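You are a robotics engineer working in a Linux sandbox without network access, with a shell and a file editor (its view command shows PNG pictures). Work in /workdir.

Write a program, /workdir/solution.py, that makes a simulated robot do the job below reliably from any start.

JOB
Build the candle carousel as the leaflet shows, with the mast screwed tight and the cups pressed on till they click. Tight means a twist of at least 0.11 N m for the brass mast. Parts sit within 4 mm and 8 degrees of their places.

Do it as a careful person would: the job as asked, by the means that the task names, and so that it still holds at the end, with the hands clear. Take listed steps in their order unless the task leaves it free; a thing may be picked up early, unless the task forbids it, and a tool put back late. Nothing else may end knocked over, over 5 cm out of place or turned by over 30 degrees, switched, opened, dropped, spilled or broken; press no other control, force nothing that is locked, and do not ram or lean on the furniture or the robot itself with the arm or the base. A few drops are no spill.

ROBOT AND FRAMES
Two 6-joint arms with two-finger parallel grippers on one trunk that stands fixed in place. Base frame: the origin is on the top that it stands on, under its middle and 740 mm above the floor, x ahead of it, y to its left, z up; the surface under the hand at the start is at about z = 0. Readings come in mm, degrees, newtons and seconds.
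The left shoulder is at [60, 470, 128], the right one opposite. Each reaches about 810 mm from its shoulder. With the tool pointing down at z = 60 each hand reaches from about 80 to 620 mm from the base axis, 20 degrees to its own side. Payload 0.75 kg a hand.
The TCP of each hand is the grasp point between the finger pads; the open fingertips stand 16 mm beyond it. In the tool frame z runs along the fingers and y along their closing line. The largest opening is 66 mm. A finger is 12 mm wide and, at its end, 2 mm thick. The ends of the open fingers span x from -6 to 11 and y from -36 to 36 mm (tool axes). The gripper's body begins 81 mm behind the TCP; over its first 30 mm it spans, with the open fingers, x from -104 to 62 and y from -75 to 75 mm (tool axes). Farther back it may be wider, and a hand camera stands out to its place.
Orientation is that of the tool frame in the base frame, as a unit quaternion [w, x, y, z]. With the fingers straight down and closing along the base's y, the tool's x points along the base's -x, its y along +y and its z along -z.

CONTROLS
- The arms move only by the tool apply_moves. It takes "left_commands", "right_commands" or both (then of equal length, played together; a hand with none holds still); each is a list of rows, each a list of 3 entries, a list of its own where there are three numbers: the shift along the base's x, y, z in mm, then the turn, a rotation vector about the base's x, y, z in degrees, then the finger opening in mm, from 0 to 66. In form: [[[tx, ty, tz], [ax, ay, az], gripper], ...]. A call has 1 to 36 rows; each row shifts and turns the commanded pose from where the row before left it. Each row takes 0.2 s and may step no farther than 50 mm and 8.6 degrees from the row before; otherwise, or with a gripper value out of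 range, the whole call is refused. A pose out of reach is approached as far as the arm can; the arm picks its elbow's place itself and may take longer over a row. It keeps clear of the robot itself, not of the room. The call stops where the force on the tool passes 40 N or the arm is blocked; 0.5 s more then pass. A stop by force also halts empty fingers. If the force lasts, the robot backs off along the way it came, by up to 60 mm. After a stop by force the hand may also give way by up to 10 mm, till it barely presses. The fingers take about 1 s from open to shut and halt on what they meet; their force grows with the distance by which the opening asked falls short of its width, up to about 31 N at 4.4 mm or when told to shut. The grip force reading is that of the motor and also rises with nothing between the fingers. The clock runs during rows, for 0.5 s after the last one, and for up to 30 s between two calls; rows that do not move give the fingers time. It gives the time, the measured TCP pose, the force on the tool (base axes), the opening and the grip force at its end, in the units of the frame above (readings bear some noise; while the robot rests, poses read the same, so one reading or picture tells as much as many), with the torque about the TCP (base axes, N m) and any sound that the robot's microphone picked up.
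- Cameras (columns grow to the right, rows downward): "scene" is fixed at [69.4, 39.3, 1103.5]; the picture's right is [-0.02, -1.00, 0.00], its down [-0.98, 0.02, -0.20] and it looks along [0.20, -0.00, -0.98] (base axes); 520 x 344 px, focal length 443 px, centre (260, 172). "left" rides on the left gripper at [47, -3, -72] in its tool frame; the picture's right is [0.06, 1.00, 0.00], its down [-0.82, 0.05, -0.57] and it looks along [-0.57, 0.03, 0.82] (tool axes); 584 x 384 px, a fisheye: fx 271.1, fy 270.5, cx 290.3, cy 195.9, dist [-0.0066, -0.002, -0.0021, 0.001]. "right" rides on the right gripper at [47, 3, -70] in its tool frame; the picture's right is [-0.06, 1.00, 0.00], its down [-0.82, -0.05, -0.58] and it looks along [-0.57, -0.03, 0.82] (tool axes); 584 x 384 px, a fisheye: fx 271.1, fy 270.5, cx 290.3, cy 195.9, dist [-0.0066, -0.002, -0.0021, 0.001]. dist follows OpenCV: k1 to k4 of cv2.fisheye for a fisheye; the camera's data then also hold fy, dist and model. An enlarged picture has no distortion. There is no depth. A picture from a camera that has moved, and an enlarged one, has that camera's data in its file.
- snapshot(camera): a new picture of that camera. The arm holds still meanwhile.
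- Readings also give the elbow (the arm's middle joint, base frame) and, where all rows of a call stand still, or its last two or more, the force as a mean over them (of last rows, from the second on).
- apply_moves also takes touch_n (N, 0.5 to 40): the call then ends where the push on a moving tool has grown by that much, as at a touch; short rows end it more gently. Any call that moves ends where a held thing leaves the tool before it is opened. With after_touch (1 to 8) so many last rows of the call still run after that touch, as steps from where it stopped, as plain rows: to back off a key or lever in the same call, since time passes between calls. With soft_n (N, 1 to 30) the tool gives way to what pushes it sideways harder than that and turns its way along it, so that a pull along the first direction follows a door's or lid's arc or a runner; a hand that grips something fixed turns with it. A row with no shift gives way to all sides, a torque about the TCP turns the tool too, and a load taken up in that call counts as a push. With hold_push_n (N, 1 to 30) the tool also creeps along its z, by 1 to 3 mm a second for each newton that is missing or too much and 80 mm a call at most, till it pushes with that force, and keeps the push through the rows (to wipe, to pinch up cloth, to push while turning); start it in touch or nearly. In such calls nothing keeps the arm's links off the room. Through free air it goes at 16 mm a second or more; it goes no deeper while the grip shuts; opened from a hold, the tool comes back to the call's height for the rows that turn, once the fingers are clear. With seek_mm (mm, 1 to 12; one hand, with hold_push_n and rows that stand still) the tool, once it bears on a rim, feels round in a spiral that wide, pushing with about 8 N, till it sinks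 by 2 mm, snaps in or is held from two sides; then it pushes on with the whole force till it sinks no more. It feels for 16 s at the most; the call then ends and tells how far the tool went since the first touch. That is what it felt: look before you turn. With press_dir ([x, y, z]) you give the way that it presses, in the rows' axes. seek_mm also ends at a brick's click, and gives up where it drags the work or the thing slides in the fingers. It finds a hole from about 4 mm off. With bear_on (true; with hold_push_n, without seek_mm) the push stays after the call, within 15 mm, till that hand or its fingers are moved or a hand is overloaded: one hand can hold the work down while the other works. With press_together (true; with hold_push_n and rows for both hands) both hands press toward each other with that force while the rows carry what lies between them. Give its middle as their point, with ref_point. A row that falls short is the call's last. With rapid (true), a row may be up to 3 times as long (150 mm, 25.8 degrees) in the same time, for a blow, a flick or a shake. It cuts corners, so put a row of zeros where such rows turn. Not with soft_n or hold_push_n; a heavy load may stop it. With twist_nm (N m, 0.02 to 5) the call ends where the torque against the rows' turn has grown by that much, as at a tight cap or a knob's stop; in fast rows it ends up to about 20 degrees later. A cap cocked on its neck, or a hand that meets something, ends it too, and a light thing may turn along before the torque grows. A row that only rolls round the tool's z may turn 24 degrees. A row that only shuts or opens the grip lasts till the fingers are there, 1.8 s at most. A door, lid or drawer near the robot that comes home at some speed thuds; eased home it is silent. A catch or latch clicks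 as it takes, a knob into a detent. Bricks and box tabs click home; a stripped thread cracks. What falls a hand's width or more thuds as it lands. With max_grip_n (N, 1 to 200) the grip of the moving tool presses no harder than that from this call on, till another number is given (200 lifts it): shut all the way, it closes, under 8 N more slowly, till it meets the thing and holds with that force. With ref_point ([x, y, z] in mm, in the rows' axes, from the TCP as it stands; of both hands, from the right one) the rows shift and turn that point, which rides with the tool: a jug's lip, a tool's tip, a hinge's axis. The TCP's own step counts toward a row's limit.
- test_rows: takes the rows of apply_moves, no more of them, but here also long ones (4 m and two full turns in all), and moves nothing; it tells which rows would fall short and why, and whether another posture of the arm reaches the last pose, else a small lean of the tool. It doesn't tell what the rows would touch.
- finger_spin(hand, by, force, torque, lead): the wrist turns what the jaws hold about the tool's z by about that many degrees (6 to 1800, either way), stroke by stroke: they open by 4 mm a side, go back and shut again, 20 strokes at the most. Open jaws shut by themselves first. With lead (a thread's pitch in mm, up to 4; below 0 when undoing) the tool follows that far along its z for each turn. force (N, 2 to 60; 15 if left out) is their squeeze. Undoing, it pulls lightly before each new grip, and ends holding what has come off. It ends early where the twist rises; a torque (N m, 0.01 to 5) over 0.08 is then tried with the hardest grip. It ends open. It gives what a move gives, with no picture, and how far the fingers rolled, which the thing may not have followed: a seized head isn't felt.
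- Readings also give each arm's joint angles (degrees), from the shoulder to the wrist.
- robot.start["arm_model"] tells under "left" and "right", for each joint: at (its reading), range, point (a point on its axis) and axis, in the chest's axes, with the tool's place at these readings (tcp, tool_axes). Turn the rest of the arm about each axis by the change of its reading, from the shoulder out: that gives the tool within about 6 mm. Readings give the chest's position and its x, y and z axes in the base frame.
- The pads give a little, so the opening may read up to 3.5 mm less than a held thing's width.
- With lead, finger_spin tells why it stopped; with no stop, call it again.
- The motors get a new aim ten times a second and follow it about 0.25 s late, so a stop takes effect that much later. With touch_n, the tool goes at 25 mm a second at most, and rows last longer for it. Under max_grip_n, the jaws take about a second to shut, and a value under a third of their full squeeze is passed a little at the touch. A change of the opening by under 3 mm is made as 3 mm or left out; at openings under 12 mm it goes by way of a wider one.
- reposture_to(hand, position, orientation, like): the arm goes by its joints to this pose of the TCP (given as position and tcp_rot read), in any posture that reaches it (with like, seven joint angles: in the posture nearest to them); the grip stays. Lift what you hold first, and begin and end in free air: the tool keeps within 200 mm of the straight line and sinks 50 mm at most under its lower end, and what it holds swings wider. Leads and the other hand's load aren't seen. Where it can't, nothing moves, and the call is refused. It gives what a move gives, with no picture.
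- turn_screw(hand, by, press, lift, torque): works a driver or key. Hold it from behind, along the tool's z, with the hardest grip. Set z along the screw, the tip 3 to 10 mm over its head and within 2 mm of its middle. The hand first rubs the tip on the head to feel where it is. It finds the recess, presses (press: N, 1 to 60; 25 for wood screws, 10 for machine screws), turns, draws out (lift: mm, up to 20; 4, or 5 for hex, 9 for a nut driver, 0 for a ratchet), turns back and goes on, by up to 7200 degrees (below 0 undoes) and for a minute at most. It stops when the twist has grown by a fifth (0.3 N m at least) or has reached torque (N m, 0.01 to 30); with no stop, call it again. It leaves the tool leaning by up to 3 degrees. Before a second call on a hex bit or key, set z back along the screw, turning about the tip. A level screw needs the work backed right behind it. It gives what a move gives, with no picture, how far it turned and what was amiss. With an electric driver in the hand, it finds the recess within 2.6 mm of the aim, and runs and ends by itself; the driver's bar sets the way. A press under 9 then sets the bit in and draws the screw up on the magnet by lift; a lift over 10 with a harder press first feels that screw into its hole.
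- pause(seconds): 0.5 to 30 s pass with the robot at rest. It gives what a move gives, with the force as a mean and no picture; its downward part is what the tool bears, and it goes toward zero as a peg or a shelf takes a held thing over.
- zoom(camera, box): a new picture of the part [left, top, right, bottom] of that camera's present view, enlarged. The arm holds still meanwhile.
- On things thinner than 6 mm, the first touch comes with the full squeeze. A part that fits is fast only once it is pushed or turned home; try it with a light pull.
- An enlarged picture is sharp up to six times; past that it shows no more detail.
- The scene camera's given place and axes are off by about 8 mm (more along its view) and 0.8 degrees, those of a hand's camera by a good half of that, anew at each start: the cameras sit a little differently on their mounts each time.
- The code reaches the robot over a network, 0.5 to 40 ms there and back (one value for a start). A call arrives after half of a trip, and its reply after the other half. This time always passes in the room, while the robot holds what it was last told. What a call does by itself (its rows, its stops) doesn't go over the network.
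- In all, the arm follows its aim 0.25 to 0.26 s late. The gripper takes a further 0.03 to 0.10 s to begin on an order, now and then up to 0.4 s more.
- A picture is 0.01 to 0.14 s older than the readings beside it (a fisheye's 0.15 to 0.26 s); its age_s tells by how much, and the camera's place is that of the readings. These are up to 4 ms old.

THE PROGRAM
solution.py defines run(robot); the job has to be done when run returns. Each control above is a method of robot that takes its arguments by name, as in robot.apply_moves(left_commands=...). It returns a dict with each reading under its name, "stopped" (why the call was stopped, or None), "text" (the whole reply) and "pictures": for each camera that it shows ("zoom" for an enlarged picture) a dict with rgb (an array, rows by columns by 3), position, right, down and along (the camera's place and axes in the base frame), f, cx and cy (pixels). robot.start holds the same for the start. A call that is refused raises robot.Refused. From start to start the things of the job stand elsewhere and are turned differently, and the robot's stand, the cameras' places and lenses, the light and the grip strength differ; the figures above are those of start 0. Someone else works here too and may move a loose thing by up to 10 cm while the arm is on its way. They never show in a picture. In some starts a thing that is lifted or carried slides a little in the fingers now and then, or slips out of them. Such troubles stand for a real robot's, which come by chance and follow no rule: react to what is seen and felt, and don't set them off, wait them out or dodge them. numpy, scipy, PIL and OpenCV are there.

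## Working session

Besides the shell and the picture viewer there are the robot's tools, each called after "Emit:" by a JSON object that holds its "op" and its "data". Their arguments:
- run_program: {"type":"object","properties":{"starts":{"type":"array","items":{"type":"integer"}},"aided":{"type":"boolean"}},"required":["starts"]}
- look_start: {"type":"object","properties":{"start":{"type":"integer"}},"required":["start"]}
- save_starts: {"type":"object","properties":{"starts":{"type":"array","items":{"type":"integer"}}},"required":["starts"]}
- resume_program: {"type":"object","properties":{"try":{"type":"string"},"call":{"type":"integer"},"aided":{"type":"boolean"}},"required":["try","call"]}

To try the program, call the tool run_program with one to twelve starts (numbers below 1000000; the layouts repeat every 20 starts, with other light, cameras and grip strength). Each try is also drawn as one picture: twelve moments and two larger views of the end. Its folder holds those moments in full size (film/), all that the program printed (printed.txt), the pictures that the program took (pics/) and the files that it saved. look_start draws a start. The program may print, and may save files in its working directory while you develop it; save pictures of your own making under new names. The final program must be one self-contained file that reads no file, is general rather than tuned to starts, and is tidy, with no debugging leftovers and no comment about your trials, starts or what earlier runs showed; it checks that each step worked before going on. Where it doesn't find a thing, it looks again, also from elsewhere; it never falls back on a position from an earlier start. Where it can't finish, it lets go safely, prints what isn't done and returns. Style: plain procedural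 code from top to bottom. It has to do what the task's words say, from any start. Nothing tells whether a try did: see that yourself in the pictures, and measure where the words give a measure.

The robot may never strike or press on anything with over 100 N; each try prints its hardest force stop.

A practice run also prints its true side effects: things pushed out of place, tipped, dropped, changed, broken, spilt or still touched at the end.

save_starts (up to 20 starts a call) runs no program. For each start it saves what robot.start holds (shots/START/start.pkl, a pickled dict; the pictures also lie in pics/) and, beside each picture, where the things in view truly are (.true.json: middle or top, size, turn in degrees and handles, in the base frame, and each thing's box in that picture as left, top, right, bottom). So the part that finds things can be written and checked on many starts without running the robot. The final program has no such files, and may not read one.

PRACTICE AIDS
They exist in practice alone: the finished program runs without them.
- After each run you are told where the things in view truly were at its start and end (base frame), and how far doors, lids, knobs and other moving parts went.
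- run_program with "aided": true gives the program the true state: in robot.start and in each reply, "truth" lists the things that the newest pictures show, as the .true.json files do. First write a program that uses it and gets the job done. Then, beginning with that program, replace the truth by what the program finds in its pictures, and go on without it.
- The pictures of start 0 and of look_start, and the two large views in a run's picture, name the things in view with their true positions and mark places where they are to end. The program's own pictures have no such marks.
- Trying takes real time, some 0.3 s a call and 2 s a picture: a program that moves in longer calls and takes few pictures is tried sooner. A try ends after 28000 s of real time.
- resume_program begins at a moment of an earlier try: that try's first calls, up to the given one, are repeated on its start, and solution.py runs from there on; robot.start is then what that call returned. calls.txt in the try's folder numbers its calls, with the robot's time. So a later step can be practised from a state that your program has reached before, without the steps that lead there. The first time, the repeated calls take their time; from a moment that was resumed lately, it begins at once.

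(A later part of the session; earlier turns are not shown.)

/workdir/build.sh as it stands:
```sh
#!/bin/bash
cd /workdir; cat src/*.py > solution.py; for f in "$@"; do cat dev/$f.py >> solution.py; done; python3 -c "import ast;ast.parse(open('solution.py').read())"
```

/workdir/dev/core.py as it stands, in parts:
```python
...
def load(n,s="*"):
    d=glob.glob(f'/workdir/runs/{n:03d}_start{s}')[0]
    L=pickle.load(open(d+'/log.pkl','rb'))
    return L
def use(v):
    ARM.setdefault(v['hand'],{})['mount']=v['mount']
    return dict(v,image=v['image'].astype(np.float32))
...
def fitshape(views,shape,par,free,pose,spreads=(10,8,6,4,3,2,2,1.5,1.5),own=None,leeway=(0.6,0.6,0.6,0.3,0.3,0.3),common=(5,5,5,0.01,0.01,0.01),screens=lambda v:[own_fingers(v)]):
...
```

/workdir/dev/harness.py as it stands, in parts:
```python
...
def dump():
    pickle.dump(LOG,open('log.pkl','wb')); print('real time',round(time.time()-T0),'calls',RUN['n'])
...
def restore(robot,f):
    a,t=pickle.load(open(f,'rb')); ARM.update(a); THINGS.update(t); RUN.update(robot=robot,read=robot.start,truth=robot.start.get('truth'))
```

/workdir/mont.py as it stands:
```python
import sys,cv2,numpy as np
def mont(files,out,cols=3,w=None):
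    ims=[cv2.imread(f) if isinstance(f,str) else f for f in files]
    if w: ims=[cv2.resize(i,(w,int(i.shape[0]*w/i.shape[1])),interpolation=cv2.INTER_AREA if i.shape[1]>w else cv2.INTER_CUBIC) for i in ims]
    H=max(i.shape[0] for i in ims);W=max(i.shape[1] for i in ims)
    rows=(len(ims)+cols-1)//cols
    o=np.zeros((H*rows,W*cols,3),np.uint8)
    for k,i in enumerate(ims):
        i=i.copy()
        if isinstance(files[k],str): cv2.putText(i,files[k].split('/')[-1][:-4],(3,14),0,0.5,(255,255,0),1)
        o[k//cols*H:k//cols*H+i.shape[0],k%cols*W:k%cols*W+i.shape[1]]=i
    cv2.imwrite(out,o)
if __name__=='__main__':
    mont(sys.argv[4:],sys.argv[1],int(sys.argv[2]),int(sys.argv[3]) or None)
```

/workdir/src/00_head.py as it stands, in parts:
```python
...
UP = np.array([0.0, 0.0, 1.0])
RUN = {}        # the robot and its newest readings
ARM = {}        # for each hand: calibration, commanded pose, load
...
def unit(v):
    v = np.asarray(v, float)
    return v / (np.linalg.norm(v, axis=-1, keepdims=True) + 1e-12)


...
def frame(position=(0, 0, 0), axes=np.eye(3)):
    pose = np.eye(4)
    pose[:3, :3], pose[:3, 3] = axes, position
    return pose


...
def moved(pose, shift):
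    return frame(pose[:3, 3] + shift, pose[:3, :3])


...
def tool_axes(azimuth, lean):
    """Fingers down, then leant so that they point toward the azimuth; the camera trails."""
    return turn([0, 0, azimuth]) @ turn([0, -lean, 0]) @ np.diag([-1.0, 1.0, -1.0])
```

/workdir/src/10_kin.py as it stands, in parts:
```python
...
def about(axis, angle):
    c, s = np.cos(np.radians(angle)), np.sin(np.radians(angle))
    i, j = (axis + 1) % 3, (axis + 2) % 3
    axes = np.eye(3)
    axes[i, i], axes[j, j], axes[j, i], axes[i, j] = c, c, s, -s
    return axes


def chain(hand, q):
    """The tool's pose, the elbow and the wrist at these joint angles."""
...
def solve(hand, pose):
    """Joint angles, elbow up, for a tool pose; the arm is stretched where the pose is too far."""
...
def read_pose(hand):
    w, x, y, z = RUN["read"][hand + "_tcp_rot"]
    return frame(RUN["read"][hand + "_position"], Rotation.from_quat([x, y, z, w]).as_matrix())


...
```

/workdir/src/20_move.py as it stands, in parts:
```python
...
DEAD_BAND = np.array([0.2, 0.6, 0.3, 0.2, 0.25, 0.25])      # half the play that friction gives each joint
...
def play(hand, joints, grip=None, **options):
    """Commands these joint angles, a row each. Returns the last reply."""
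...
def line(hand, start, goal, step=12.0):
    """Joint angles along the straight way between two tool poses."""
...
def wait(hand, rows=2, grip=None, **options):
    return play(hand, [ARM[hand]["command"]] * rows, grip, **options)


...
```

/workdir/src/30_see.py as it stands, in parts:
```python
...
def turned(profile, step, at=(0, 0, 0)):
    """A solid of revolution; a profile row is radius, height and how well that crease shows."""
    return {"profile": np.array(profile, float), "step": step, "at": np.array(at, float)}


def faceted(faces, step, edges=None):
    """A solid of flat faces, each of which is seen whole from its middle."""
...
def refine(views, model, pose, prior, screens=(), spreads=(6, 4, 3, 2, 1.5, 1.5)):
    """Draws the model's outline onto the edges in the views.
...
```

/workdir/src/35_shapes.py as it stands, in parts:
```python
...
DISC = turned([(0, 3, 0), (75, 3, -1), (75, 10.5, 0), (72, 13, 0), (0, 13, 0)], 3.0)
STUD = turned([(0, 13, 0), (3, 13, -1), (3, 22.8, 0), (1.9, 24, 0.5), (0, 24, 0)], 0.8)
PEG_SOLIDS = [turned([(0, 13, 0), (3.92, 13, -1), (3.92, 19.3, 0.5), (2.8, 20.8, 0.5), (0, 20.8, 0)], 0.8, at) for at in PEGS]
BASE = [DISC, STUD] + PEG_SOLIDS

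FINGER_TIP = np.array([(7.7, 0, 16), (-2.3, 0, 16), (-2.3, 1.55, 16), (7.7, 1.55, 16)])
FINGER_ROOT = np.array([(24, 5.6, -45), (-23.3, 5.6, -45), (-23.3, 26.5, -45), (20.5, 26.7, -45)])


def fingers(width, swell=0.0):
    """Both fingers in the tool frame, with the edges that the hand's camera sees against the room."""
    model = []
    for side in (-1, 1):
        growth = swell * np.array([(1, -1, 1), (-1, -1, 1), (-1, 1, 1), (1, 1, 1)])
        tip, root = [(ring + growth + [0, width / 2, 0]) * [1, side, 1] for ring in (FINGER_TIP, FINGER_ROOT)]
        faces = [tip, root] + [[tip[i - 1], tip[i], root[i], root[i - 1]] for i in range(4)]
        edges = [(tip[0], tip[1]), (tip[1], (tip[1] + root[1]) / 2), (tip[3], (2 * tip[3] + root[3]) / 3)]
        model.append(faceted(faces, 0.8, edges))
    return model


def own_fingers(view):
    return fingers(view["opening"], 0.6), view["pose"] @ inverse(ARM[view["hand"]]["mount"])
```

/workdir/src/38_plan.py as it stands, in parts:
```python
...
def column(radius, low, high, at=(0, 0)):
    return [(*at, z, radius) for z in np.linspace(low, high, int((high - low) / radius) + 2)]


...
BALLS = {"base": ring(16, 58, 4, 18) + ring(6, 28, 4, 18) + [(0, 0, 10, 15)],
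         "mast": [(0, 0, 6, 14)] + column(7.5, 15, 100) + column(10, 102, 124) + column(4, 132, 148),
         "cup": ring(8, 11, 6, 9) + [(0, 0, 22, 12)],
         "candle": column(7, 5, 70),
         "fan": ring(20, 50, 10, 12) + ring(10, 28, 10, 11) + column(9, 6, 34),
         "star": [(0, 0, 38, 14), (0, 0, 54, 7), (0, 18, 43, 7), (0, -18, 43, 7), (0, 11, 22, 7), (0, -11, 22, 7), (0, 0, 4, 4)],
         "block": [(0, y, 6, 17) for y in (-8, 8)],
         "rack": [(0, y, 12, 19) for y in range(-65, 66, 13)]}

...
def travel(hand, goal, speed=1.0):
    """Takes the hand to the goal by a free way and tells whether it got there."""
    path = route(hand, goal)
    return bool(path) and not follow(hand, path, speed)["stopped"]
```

View /workdir/view/a.png

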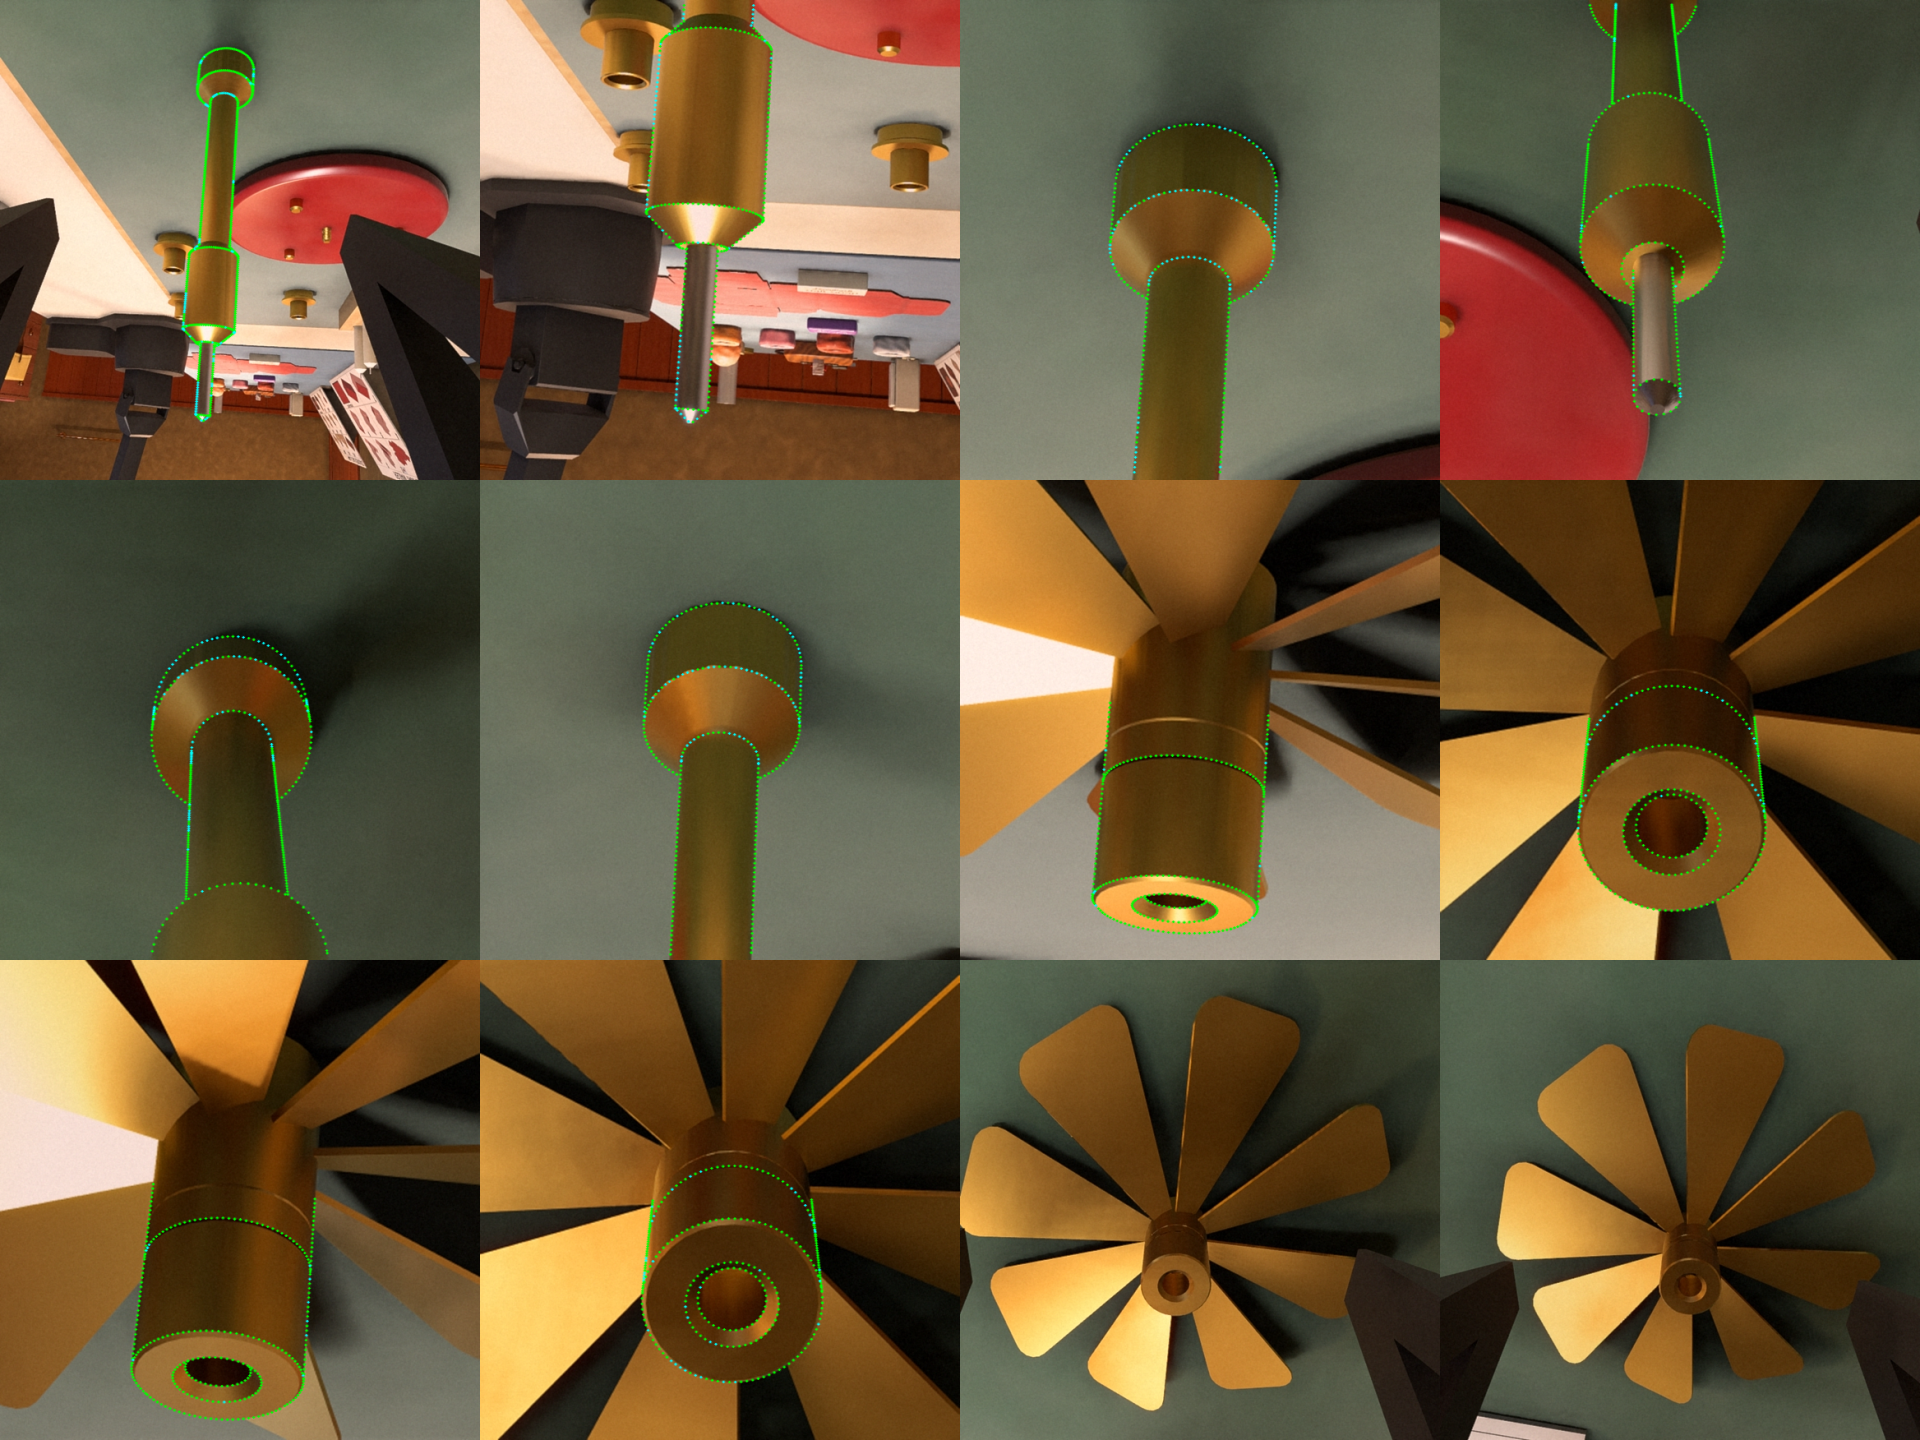

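```bash
cd /workdir/dev; cat > s2.py <<'EOF'
from core import *
L=load(10,12)
def fixed(faces,edges,counts):
    s=faceted(faces,1.0,edges); pts=[];tan=[]
    for (a,b),c in zip(edges,counts):
        pts+=[a+(b-a)*(i+.5)/c for i in range(c)]; tan+=[unit(b-a)]*c
    s['points']=np.array(pts); s['tangents']=np.array(tan); return s
HUB=turned([(0,0,0),(9,0,0),(9,26,1),(9.01,39.55,.5),(8.55,40,0),(4.7,40,1),(3.5,38.8,1),(3.5,26,0),(0,26,0)],.8)
def fan(p):
    out=[]; 
    w=lambda u:p['w0']+(p['w1']-p['w0'])*(u-9)/(p['R']-9)
    flat=np.array([(9,-w(9),0),(p['R']-6,-w(p['R']-6),0),(p['R'],-p['w1']+6,0),(p['R'],p['w1']-6,0),(p['R']-6,w(p['R']-6),0),(9,w(9),0)])
    faces=[];edges=[]
    for k in range(8):
        f=(flat@about(0,p['pitch']).T+[0,0,p['zc']])@about(2,45*k).T
        faces.append(f); edges+=[(f[0],f[1]),(f[2],f[3]),(f[4],f[5])]
    return [HUB,fixed(faces,edges,[16,7,16]*8)]
P=frame([359.76,246.24,10.58]); V=[L[i] for i in (38,40,42,44)]
best=[]
for pitch in (-30,30):
  for zc in (9,12):
    for yaw in range(0,45,5):
        par=dict(w0=3,w1=16,R=60,pitch=pitch,zc=zc)
        Q=P@frame(axes=about(2,yaw))
        best.append((np.mean([refine([use(v)],fan(par),Q,(Q,Q,[.3,.3,.3,.1,.1,3]),spreads=(6,4))[1] for v in V]),pitch,zc,yaw))
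best.sort(reverse=True); print(best[:4]); _,pitch,zc,yaw=best[0]
par=dict(w0=3,w1=16,R=60,pitch=pitch,zc=zc)
r=fitshape(V,fan,par,list(par),P@frame(axes=about(2,yaw)),common=(.3,.3,.3,.01,.01,5),leeway=(.2,.2,.2,.1,.1,.1),spreads=(12,10,8,8,6,6,4,3,2,2,1.5))
ims=r[3]
def star(p):
    rim=np.array([(0,r*np.sin(a),p['c']+r*np.cos(a)) for a,r in zip(np.radians(np.arange(10)*36),[p['ro'],p['ri']]*5)])
    a,b=rim+[p['t'],0,0],rim-[p['t'],0,0]
    faces=[a,b]+[[a[i-1],a[i],b[i],b[i-1]] for i in range(10)]
    edges=[(r[i-1],r[i]) for r in(a,b) for i in range(10)]+[(a[i],b[i]) for i in range(10)]
    return [fixed(faces,edges,[14]*20+[8]*10)]
def block(p,h='h'):
    lo=np.array([(p['x']*i,p['y']*j,0) for i,j in((-1,-1),(1,-1),(1,1),(-1,1))]); hi=lo+[0,0,p['h']]
    faces=[lo,hi]+[[lo[i-1],lo[i],hi[i],hi[i-1]] for i in range(4)]
    edges=[(r[i-1],r[i]) for r in(lo,hi) for i in range(4)]+[(lo[i],hi[i]) for i in range(4)]
    return [fixed(faces,edges,[20]*8+[8]*4)]
par=dict(ro=24,ri=11,c=36,t=5)
P=moved(L[18]['things']['star']['pose'],[-1.3,0,1]); V=L[46:49]
r=fitshape(V,star,par,['ro','ri','t'],P,common=(3,3,3,2,2,5),spreads=(12,10,8,8,6,6,4,3,2,2,1.5)); ims+=r[3]; S=(star(r[0]),r[1])
par=dict(x=18,y=20,h=18)
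r=fitshape(V,block,par,list(par),moved(P,[0,0,-4]),common=(3,3,.3,.01,.01,5),spreads=(30,20,20,12,10,8,8,6,6,4,3,2,2,1.5),screens=lambda v:[own_fingers(v),S]); ims+=r[3]
par=dict(x=18,y=75,h=24); V=L[21:26]
r=fitshape(V,block,par,list(par),frame([379.3,-189.8,10.1]),common=(3,3,.3,.01,.01,5),spreads=(30,20,20,12,10,8,8,6,6,4,3,2,2,1.5)); ims+=[r[3][2],r[3][4]]
mont(ims,'../view/a.png',4,480)
EOF
python3 s2.py
```

```text
[(np.float64(0.4958117509230393), 30, 12, 0), (np.float64(0.46143265996483473), 30, 9, 0), (np.float64(0.4569470813672389), -30, 12, 25), (np.float64(0.45662234446916444), 30, 12, 40)]
{'w0': 3.47, 'w1': 17.04, 'R': 62.07, 'pitch': 25.0, 'zc': 11.35}
pose [359.83 246.23  10.57   0.    -0.03  -0.32] sup [0.83 0.9  0.85 0.85]
    [-0.19  0.03 -0.06  0.03 -0.1  -0.02]
    [ 0.11 -0.15  0.08  0.02  0.02  0.01]
    [ 0.01 -0.04 -0.04  0.   -0.07 -0.02]
    [ 0.06  0.16  0.03 -0.04  0.01  0.04]
{'ro': 23.64, 'ri': 10.59, 'c': 36.0, 't': 4.82}
pose [219.52 250.33  13.48   0.16  -0.16  -0.14] sup [0.82 0.5  0.53]
    [-0.61  0.23 -0.41 -0.02 -0.14  0.04]
    [ 0.85 -0.25  0.2  -0.06 -0.   -0.  ]
    [-0.24  0.02  0.21  0.08  0.14 -0.03]
{'x': 19.86, 'y': 20.09, 'h': 17.66}
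pose [219.49 250.24   8.96   0.01  -0.01  -0.12] sup [0.78 0.77 0.65]
    [-0.6   0.2  -0.16  0.11 -0.09 -0.05]
    [ 0.75 -0.28  0.11  0.01 -0.07  0.04]
    [-0.15  0.07  0.05  0.07 -0.02  0.01]
{'x': 20.02, 'y': 74.98, 'h': 25.89}
pose [ 379.5  -190.03   10.11   -0.     -0.01   -0.05] sup [0.92 0.99 0.82 0.94 0.78]
    [-0.19  0.19 -0.2   0.01 -0.04 -0.03]
    [-0.04 -0.18 -0.06 -0.11 -0.01  0.02]
    [-0.14 -0.05 -0.21 -0.1  -0.16 -0.03]
    [ 0.18  0.07  0.1   0.03 -0.03 -0.01]
    [ 0.19 -0.03  0.22  0.02 -0.01  0.06]
```

View /workdir/view/a.png

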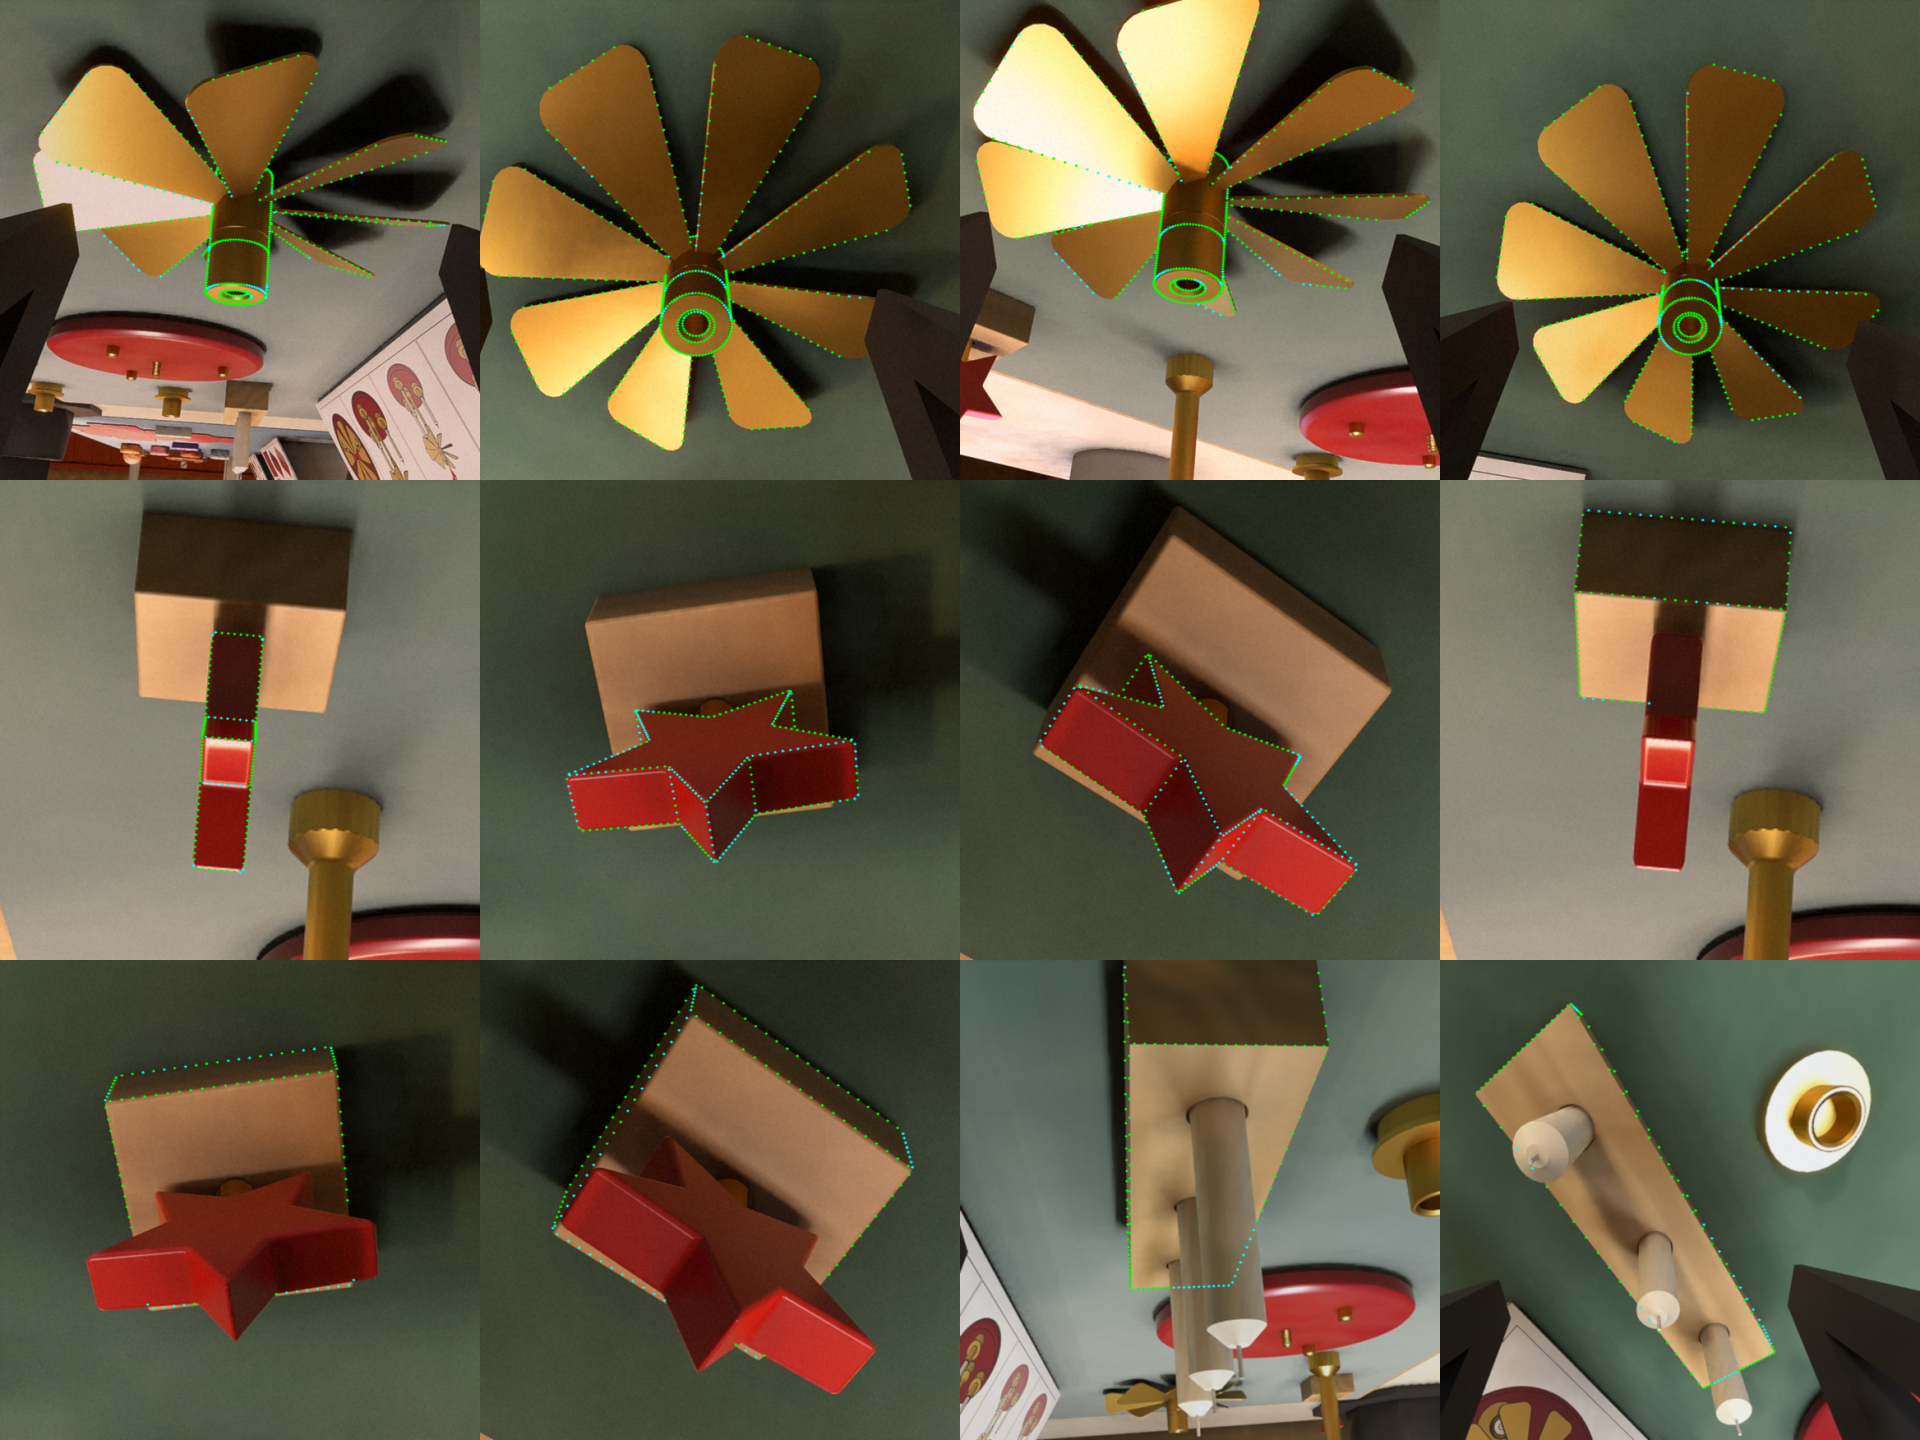

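```bash
cd /workdir; python3 - <<'EOF'
s=open('src/35_shapes.py').read()
s=s.replace('''BASE = [DISC, STUD] + PEG_SOLIDS
''','''BASE = [DISC, STUD] + PEG_SOLIDS


def prism(one, two, step):
    return faceted([one, two] + [[one[i - 1], one[i], two[i], two[i - 1]] for i in range(len(one))], step)


def box(half_x, half_y, height):
    foot = np.array([(-half_x, -half_y, 0), (half_x, -half_y, 0), (half_x, half_y, 0), (-half_x, half_y, 0)])
    return prism(foot, foot + height * UP, 2.5)


BLADE = np.array([(9, -3.5, 0), (56, -15.5, 0), (62, -11, 0), (62, 11, 0), (56, 15.5, 0), (9, 3.5, 0)]) @ about(0, 25).T + 11.3 * UP
BLADES = [BLADE @ about(2, 45 * k).T for k in range(8)]
STAR = np.array([about(0, 36 * k) @ UP * (10.6 if k % 2 else 23.7) + 36 * UP for k in range(10)])
SHAPES = {
    "base": BASE,
    "mast": [turned([(0, 0, 0), (12, 0, 0), (12, 11.5, 0.3), (5.95, 17.5, 0.2), (5.95, 85, -1), (9.45, 89, 0.3), (9.45, 118, 0.5),
                     (4, 123, 0.3), (2.47, 123, 0), (2.47, 148, 0.3), (0, 150, 0)], 1.0)],
    "cup": [turned([(0, 0, 0), (15.9, 0, 0), (15.9, 8.9, -1), (19, 8.9, 0), (19, 10.9, 0.5), (9.48, 11, 0.3), (9.48, 28.5, 0.5),
                    (8.96, 29, 0), (8.17, 29, 0.5), (6.97, 27.7, 1), (6.97, 12, 0), (0, 12, 0)], 0.8)],
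    "candle": [turned([(0, 0, 0), (6.42, 0, 0), (6.42, 70.9, 0.5), (2.45, 75, 0.2), (0.58, 75, 0), (0.58, 81.8, 0), (0, 81.8, 0)], 0.8)],
    "fan": [turned([(0, 0, 0), (9, 0, 0), (9, 26, 0.7), (9, 39.55, 0.5), (8.55, 40, 0), (4.7, 40, 1), (3.47, 38.75, 1),
                    (3.47, 26, 0), (0, 26, 0)], 0.7),
            faceted(BLADES, 3.0, [(blade[i], blade[i + 1]) for blade in BLADES for i in (0, 2, 4)])],
    "star": [prism(STAR + [4.85, 0, 0], STAR - [4.85, 0, 0], 1.5), turned([(0, 0, 0), (3, 0, 0), (3, 25, -1), (0, 25, 0)], 0.7)],
    "block": [box(20, 20, 18)],
    "rack": [box(20, 75, 26)]}
''')
open('src/35_shapes.py','w').write(s)
s=open('src/38_plan.py').read()
s=s.replace('''"block": [(0, y, 6, 17) for y in (-8, 8)],
         "rack": [(0, y, 12, 19) for y in range(-65, 66, 13)]}''','''"block": [(x, y, 7, 13) for x in (-11, 0, 11) for y in (-11, 0, 11)],
         "rack": [(x, y, 15, 13) for x in (-11, 11) for y in range(-66, 67, 12)]}''')
s=s.replace('column(7.5, 15, 100) + column(10, 102, 124) + column(4, 132, 148)','column(7, 15, 86) + column(10.5, 92, 116) + column(3.5, 126, 148)')
s=s.replace('"candle": column(7, 5, 70)','"candle": column(7.3, 5, 70) + [(0, 0, 79, 3)]')
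s=s.replace('column(9, 6, 34)','column(10, 6, 34)')
open('src/38_plan.py','w').write(s)
EOF
cat > dev/e3.py <<'EOF'
def run(robot):
    restore(robot,'/workdir/runs/010_start12/state_50.pkl')
    h='right'; out=[]
    rq=lambda: solve(h,read_pose(h))
    for T in (frame([300,-60,130],tool_axes(55,40)),frame([310,10,150],tool_axes(55,0))):
        travel(h,T); wait(h,2)
        q0=ARM[h]['command'].copy()
        # slow ramps in all joints together, readings after each small step
        seq=[]
        for target,step in ((-2.5,0.5),(2.5,0.125),(-2.5,0.125)):
            cur=seq[-1] if seq else 0
            seq+=list(np.linspace(cur,target,int(abs(target-cur)/step)+1)[1:])
        for s in seq:
            q=q0+s*DEAD_BAND*2
            play(h,[q]); out.append(('ramp',q.copy(),rq(),RUN['read']['clock'],RUN['read'][h+'_force']))
        rng=np.random.default_rng(1)
        for i in range(10):
            sg=rng.choice([-1,1],6); g=q0+rng.normal(size=6)*0.3
            n=(3,6)[i%2]
            play(h,[g-sg*(DEAD_BAND*2+0.4)]*2+[g-sg*(DEAD_BAND*2+0.4)*(1-k/n) for k in range(1,n+1)]); out.append(('appr%d'%n,g.copy(),rq(),RUN['read']['clock'],sg))
        for i in range(10):
            sg=rng.choice([-1,1],6); g=q0+rng.normal(size=6)*0.3
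            amps=[2,2,-1.6,-1.6,1.3,1.3,-1.1,-1.1,0.9,0.9,-.7,-.7,0.4,0]
            play(h,[g+sg*DEAD_BAND*a for a in amps]); out.append(('dith',g.copy(),rq(),RUN['read']['clock'],sg))
    pickle.dump(out,open('j.pkl','wb'))
EOF
./build.sh harness e3
```

```text
(no output)
```

Emit:
{"op": "resume_program", "data": {"try": "runs/010_start12", "call": 50, "aided": true}}

```text
start 12: the program ran to its end; ended at 301 s after 214 calls; force stops 0; side effects: none; picture: runs/011_start12/film.png
truly, at the start (base frame, mm): chime candle middle [375.0, -140.0, 53.0], turned -90.0 degrees; chime candle middle [375.0, -190.0, 53.0], turned -90.0 degrees; chime candle middle [375.0, -240.0, 53.0], turned -90.0 degrees; brass fan wheel middle [355.0, 245.0, 29.0], turned -90.0 degrees; red star middle [215.0, 250.0, 43.0], turned -90.0 degrees; brass mast middle [245.0, 145.0, 84.0], turned -90.0 degrees; brass candle cup middle [300.0, -194.0, 24.0], turned 49.0 degrees; brass candle cup middle [160.0, -222.0, 24.0], turned -33.0 degrees; brass candle cup middle [185.0, -45.0, 24.0], turned 60.0 degrees; red iron base middle [305.0, 10.0, 21.0], turned -90.0 degrees; green work board middle [395.0, 10.0, 18.0], turned -90.0 degrees; leaflet middle [549.0, 10.0, 142.0], turned -90.0 degrees
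truly, at the end (base frame, mm): chime candle middle [375.0, -140.0, 53.0], turned -90.0 degrees; chime candle middle [375.0, -190.0, 53.0], turned -90.0 degrees; chime candle middle [375.0, -240.0, 53.0], turned -90.0 degrees; brass fan wheel middle [355.0, 245.0, 29.0], turned -90.0 degrees; red star middle [215.0, 250.0, 43.0], turned -90.0 degrees; brass mast middle [245.0, 145.0, 84.0], turned -90.0 degrees; brass candle cup middle [300.0, -194.0, 24.0], turned 49.0 degrees; brass candle cup middle [160.0, -222.0, 24.0], turned -33.0 degrees; brass candle cup middle [185.0, -45.0, 24.0], turned 60.0 degrees; red iron base middle [305.0, 10.0, 21.0], turned -90.0 degrees; green work board middle [395.0, 10.0, 18.0], turned -90.0 degrees; leaflet middle [549.0, 10.0, 142.0], turned -90.0 degrees
```

```bash
cd /workdir/dev; cat > j1.py <<'EOF'
from core import *
O=pickle.load(open('../runs/011_start12/j.pkl','rb'))
half=len(O)//2
im=np.full((700,1920,3),255,np.uint8)
for b,part in enumerate((O[:half],O[half:])):
    R=[o for o in part if o[0]=='ramp']; C=np.array([o[1] for o in R]); Q=np.array([o[2] for o in R])
    c0=C[-1]+2.5*2*DEAD_BAND
    print('q',c0)
    for j in range(6):
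        sc=150/(DEAD_BAND[j]*2*2.6)
        pts=np.c_[160+320*j+(C[:,j]-c0[j])*sc,175+350*b-(Q[:,j]-c0[j])*sc].astype(int)
        cv2.polylines(im,[pts],False,(0,0,0))
        for p in pts: cv2.circle(im,tuple(p),2,(0,0,255),-1)
        cv2.line(im,(10+320*j,325+350*b),(310+320*j,25+350*b),(200,200,200))
    d=Q-C; up=slice(20,45); dn=slice(60,85)
    print('up',d[up].mean(0),d[up].std(0),'down',d[dn].mean(0),d[dn].std(0))
    for kind in ('appr3','appr6','dith'):
        print(kind)
        for o in part:
            if o[0]==kind: print('  ',o[2]-o[1],o[4])
        if kind=='dith': print(np.std([o[2]-o[1] for o in part if o[0]==kind],0), np.std([chain('right',o[2])[0][:3,3]-chain('right',o[1])[0][:3,3] for o in part if o[0]==kind],0))
cv2.imwrite('../view/a.png',im)
EOF
python3 j1.py
```

```text
q [ 62.92   4.14 114.23 -14.25  22.61  18.55]
up [-0.45 -0.79  0.37  2.02 -0.17 -2.25] [0.07 0.08 0.11 0.51 0.16 0.57] down [-0.25  0.61  0.68  2.66  0.15 -2.9 ] [0.13 0.1  0.08 0.6  0.19 0.69]
appr3
   [-0.32 -1.07  0.28  2.77  0.04 -3.23] [-1  1  1  1 -1 -1]
   [-0.59  0.5   0.05  2.59  0.2  -3.04] [ 1 -1  1 -1 -1  1]
   [-0.2   0.71  0.21  2.39 -0.68 -2.51] [-1 -1  1  1  1 -1]
   [-0.2   0.67  0.74  2.71  0.01 -2.98] [-1 -1 -1 -1 -1  1]
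   [-0.2  -0.69  0.46  2.56 -0.62 -2.46] [-1  1  1 -1  1  1]
appr6
   [-0.21  0.54  0.37  2.11 -0.44 -2.48] [-1 -1  1  1  1  1]
   [-0.48  0.78  0.18  2.12 -0.02 -2.43] [ 1 -1  1 -1 -1  1]
   [-0.4  -0.58  0.37  1.96 -0.46 -2.18] [1 1 1 1 1 1]
   [-0.17 -0.8   1.    2.4  -0.26 -2.66] [-1  1 -1  1  1 -1]
   [-0.38  0.66  0.32  2.52 -0.56 -2.61] [-1 -1  1  1  1 -1]
dith
   [-0.39  0.03  0.61  3.17 -0.15 -3.35] [-1  1  1 -1  1 -1]
   [-0.19  0.31  0.27  2.09 -0.11 -2.15] [-1  1  1  1 -1 -1]
   [-0.39  0.02  0.52  1.85 -0.44 -1.69] [ 1  1 -1 -1 -1 -1]
   [-0.4  -0.13  0.77  1.97 -0.19 -2.09] [-1 -1 -1  1  1 -1]
   [-0.28 -0.22  0.84  2.87 -0.18 -3.11] [-1 -1 -1 -1 -1 -1]
   [-0.11 -0.25  0.59  1.21 -0.28 -0.86] [ 1  1  1  1 -1  1]
   [-0.36 -0.1   0.66  2.47 -0.21 -2.57] [ 1  1 -1  1  1 -1]
   [-0.33  0.16  0.38  2.5  -0.24 -2.59] [ 1  1  1 -1  1  1]
   [-0.13  0.06  0.32  1.85 -0.11 -1.98] [-1  1  1  1  1  1]
   [-0.29 -0.32  0.72  2.34  0.03 -2.28] [ 1 -1  1  1  1 -1]
[0.1  0.19 0.18 0.53 0.12 0.67] [0.75 1.02 0.91]
q [64.22 42.16 40.63 -4.7  98.32 13.42]
up [-0.29 -0.6   1.12  0.45 -0.65 -0.05] [0.06 0.25 0.4  0.09 0.28 0.11] down [ 0.    1.34  0.61  0.53 -0.2   0.17] [0.05 0.2  0.45 0.11 0.31 0.2 ]
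appr3
   [ 0.09 -1.16  1.64  0.32 -1.19  0.26] [-1  1  1  1 -1 -1]
   [-0.27  0.95  0.72  0.49 -0.54 -0.13] [ 1 -1  1 -1 -1  1]
   [ 0.02  1.13  0.78  0.42 -0.7   0.28] [-1 -1  1  1  1 -1]
   [-0.02  1.4   0.3   0.51 -0.05 -0.27] [-1 -1 -1 -1 -1  1]
   [-0.02 -0.64  1.33  0.67 -0.87 -0.27] [-1  1  1 -1  1  1]
appr6
   [-0.06  1.21  0.26  0.64 -0.06  0.03] [-1 -1  1  1  1  1]
   [-0.24  0.61  1.1   0.62 -0.69 -0.  ] [ 1 -1  1 -1 -1  1]
   [-0.26 -0.17  0.93  0.42 -0.67 -0.27] [1 1 1 1 1 1]
   [0.21 0.09 0.41 0.3  0.03 0.28] [-1  1 -1  1  1 -1]
   [ 0.12  0.59  0.98  0.36 -0.7   0.18] [-1 -1  1  1  1 -1]
dith
   [-0.13  0.46  0.14  0.41 -0.17  0.  ] [-1  1  1 -1  1 -1]
   [-0.02  0.77  0.1   0.3   0.08 -0.08] [-1  1  1  1 -1 -1]
   [-0.07  0.53  0.44  0.55 -0.32 -0.01] [ 1  1 -1 -1 -1 -1]
   [-0.11  0.28  0.8   0.64 -0.41 -0.06] [-1 -1 -1  1  1 -1]
   [-0.15  0.03  0.72  0.71 -0.36 -0.02] [-1 -1 -1 -1 -1 -1]
   [-0.05  0.97  1.02  0.38 -0.54  0.07] [ 1  1  1  1 -1  1]
   [ 0.    0.31 -0.24  0.4   0.12 -0.08] [ 1  1 -1  1  1 -1]
   [-0.15  0.62  0.74  0.5  -0.48  0.03] [ 1  1  1 -1  1  1]
   [-0.03  0.44  1.38  0.52 -0.48 -0.05] [-1  1  1  1  1  1]
   [-0.01 -0.15  1.97  0.56 -1.28  0.28] [ 1 -1  1  1  1 -1]
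[0.06 0.32 0.62 0.12 0.37 0.1 ] [0.66 0.59 3.44]
```

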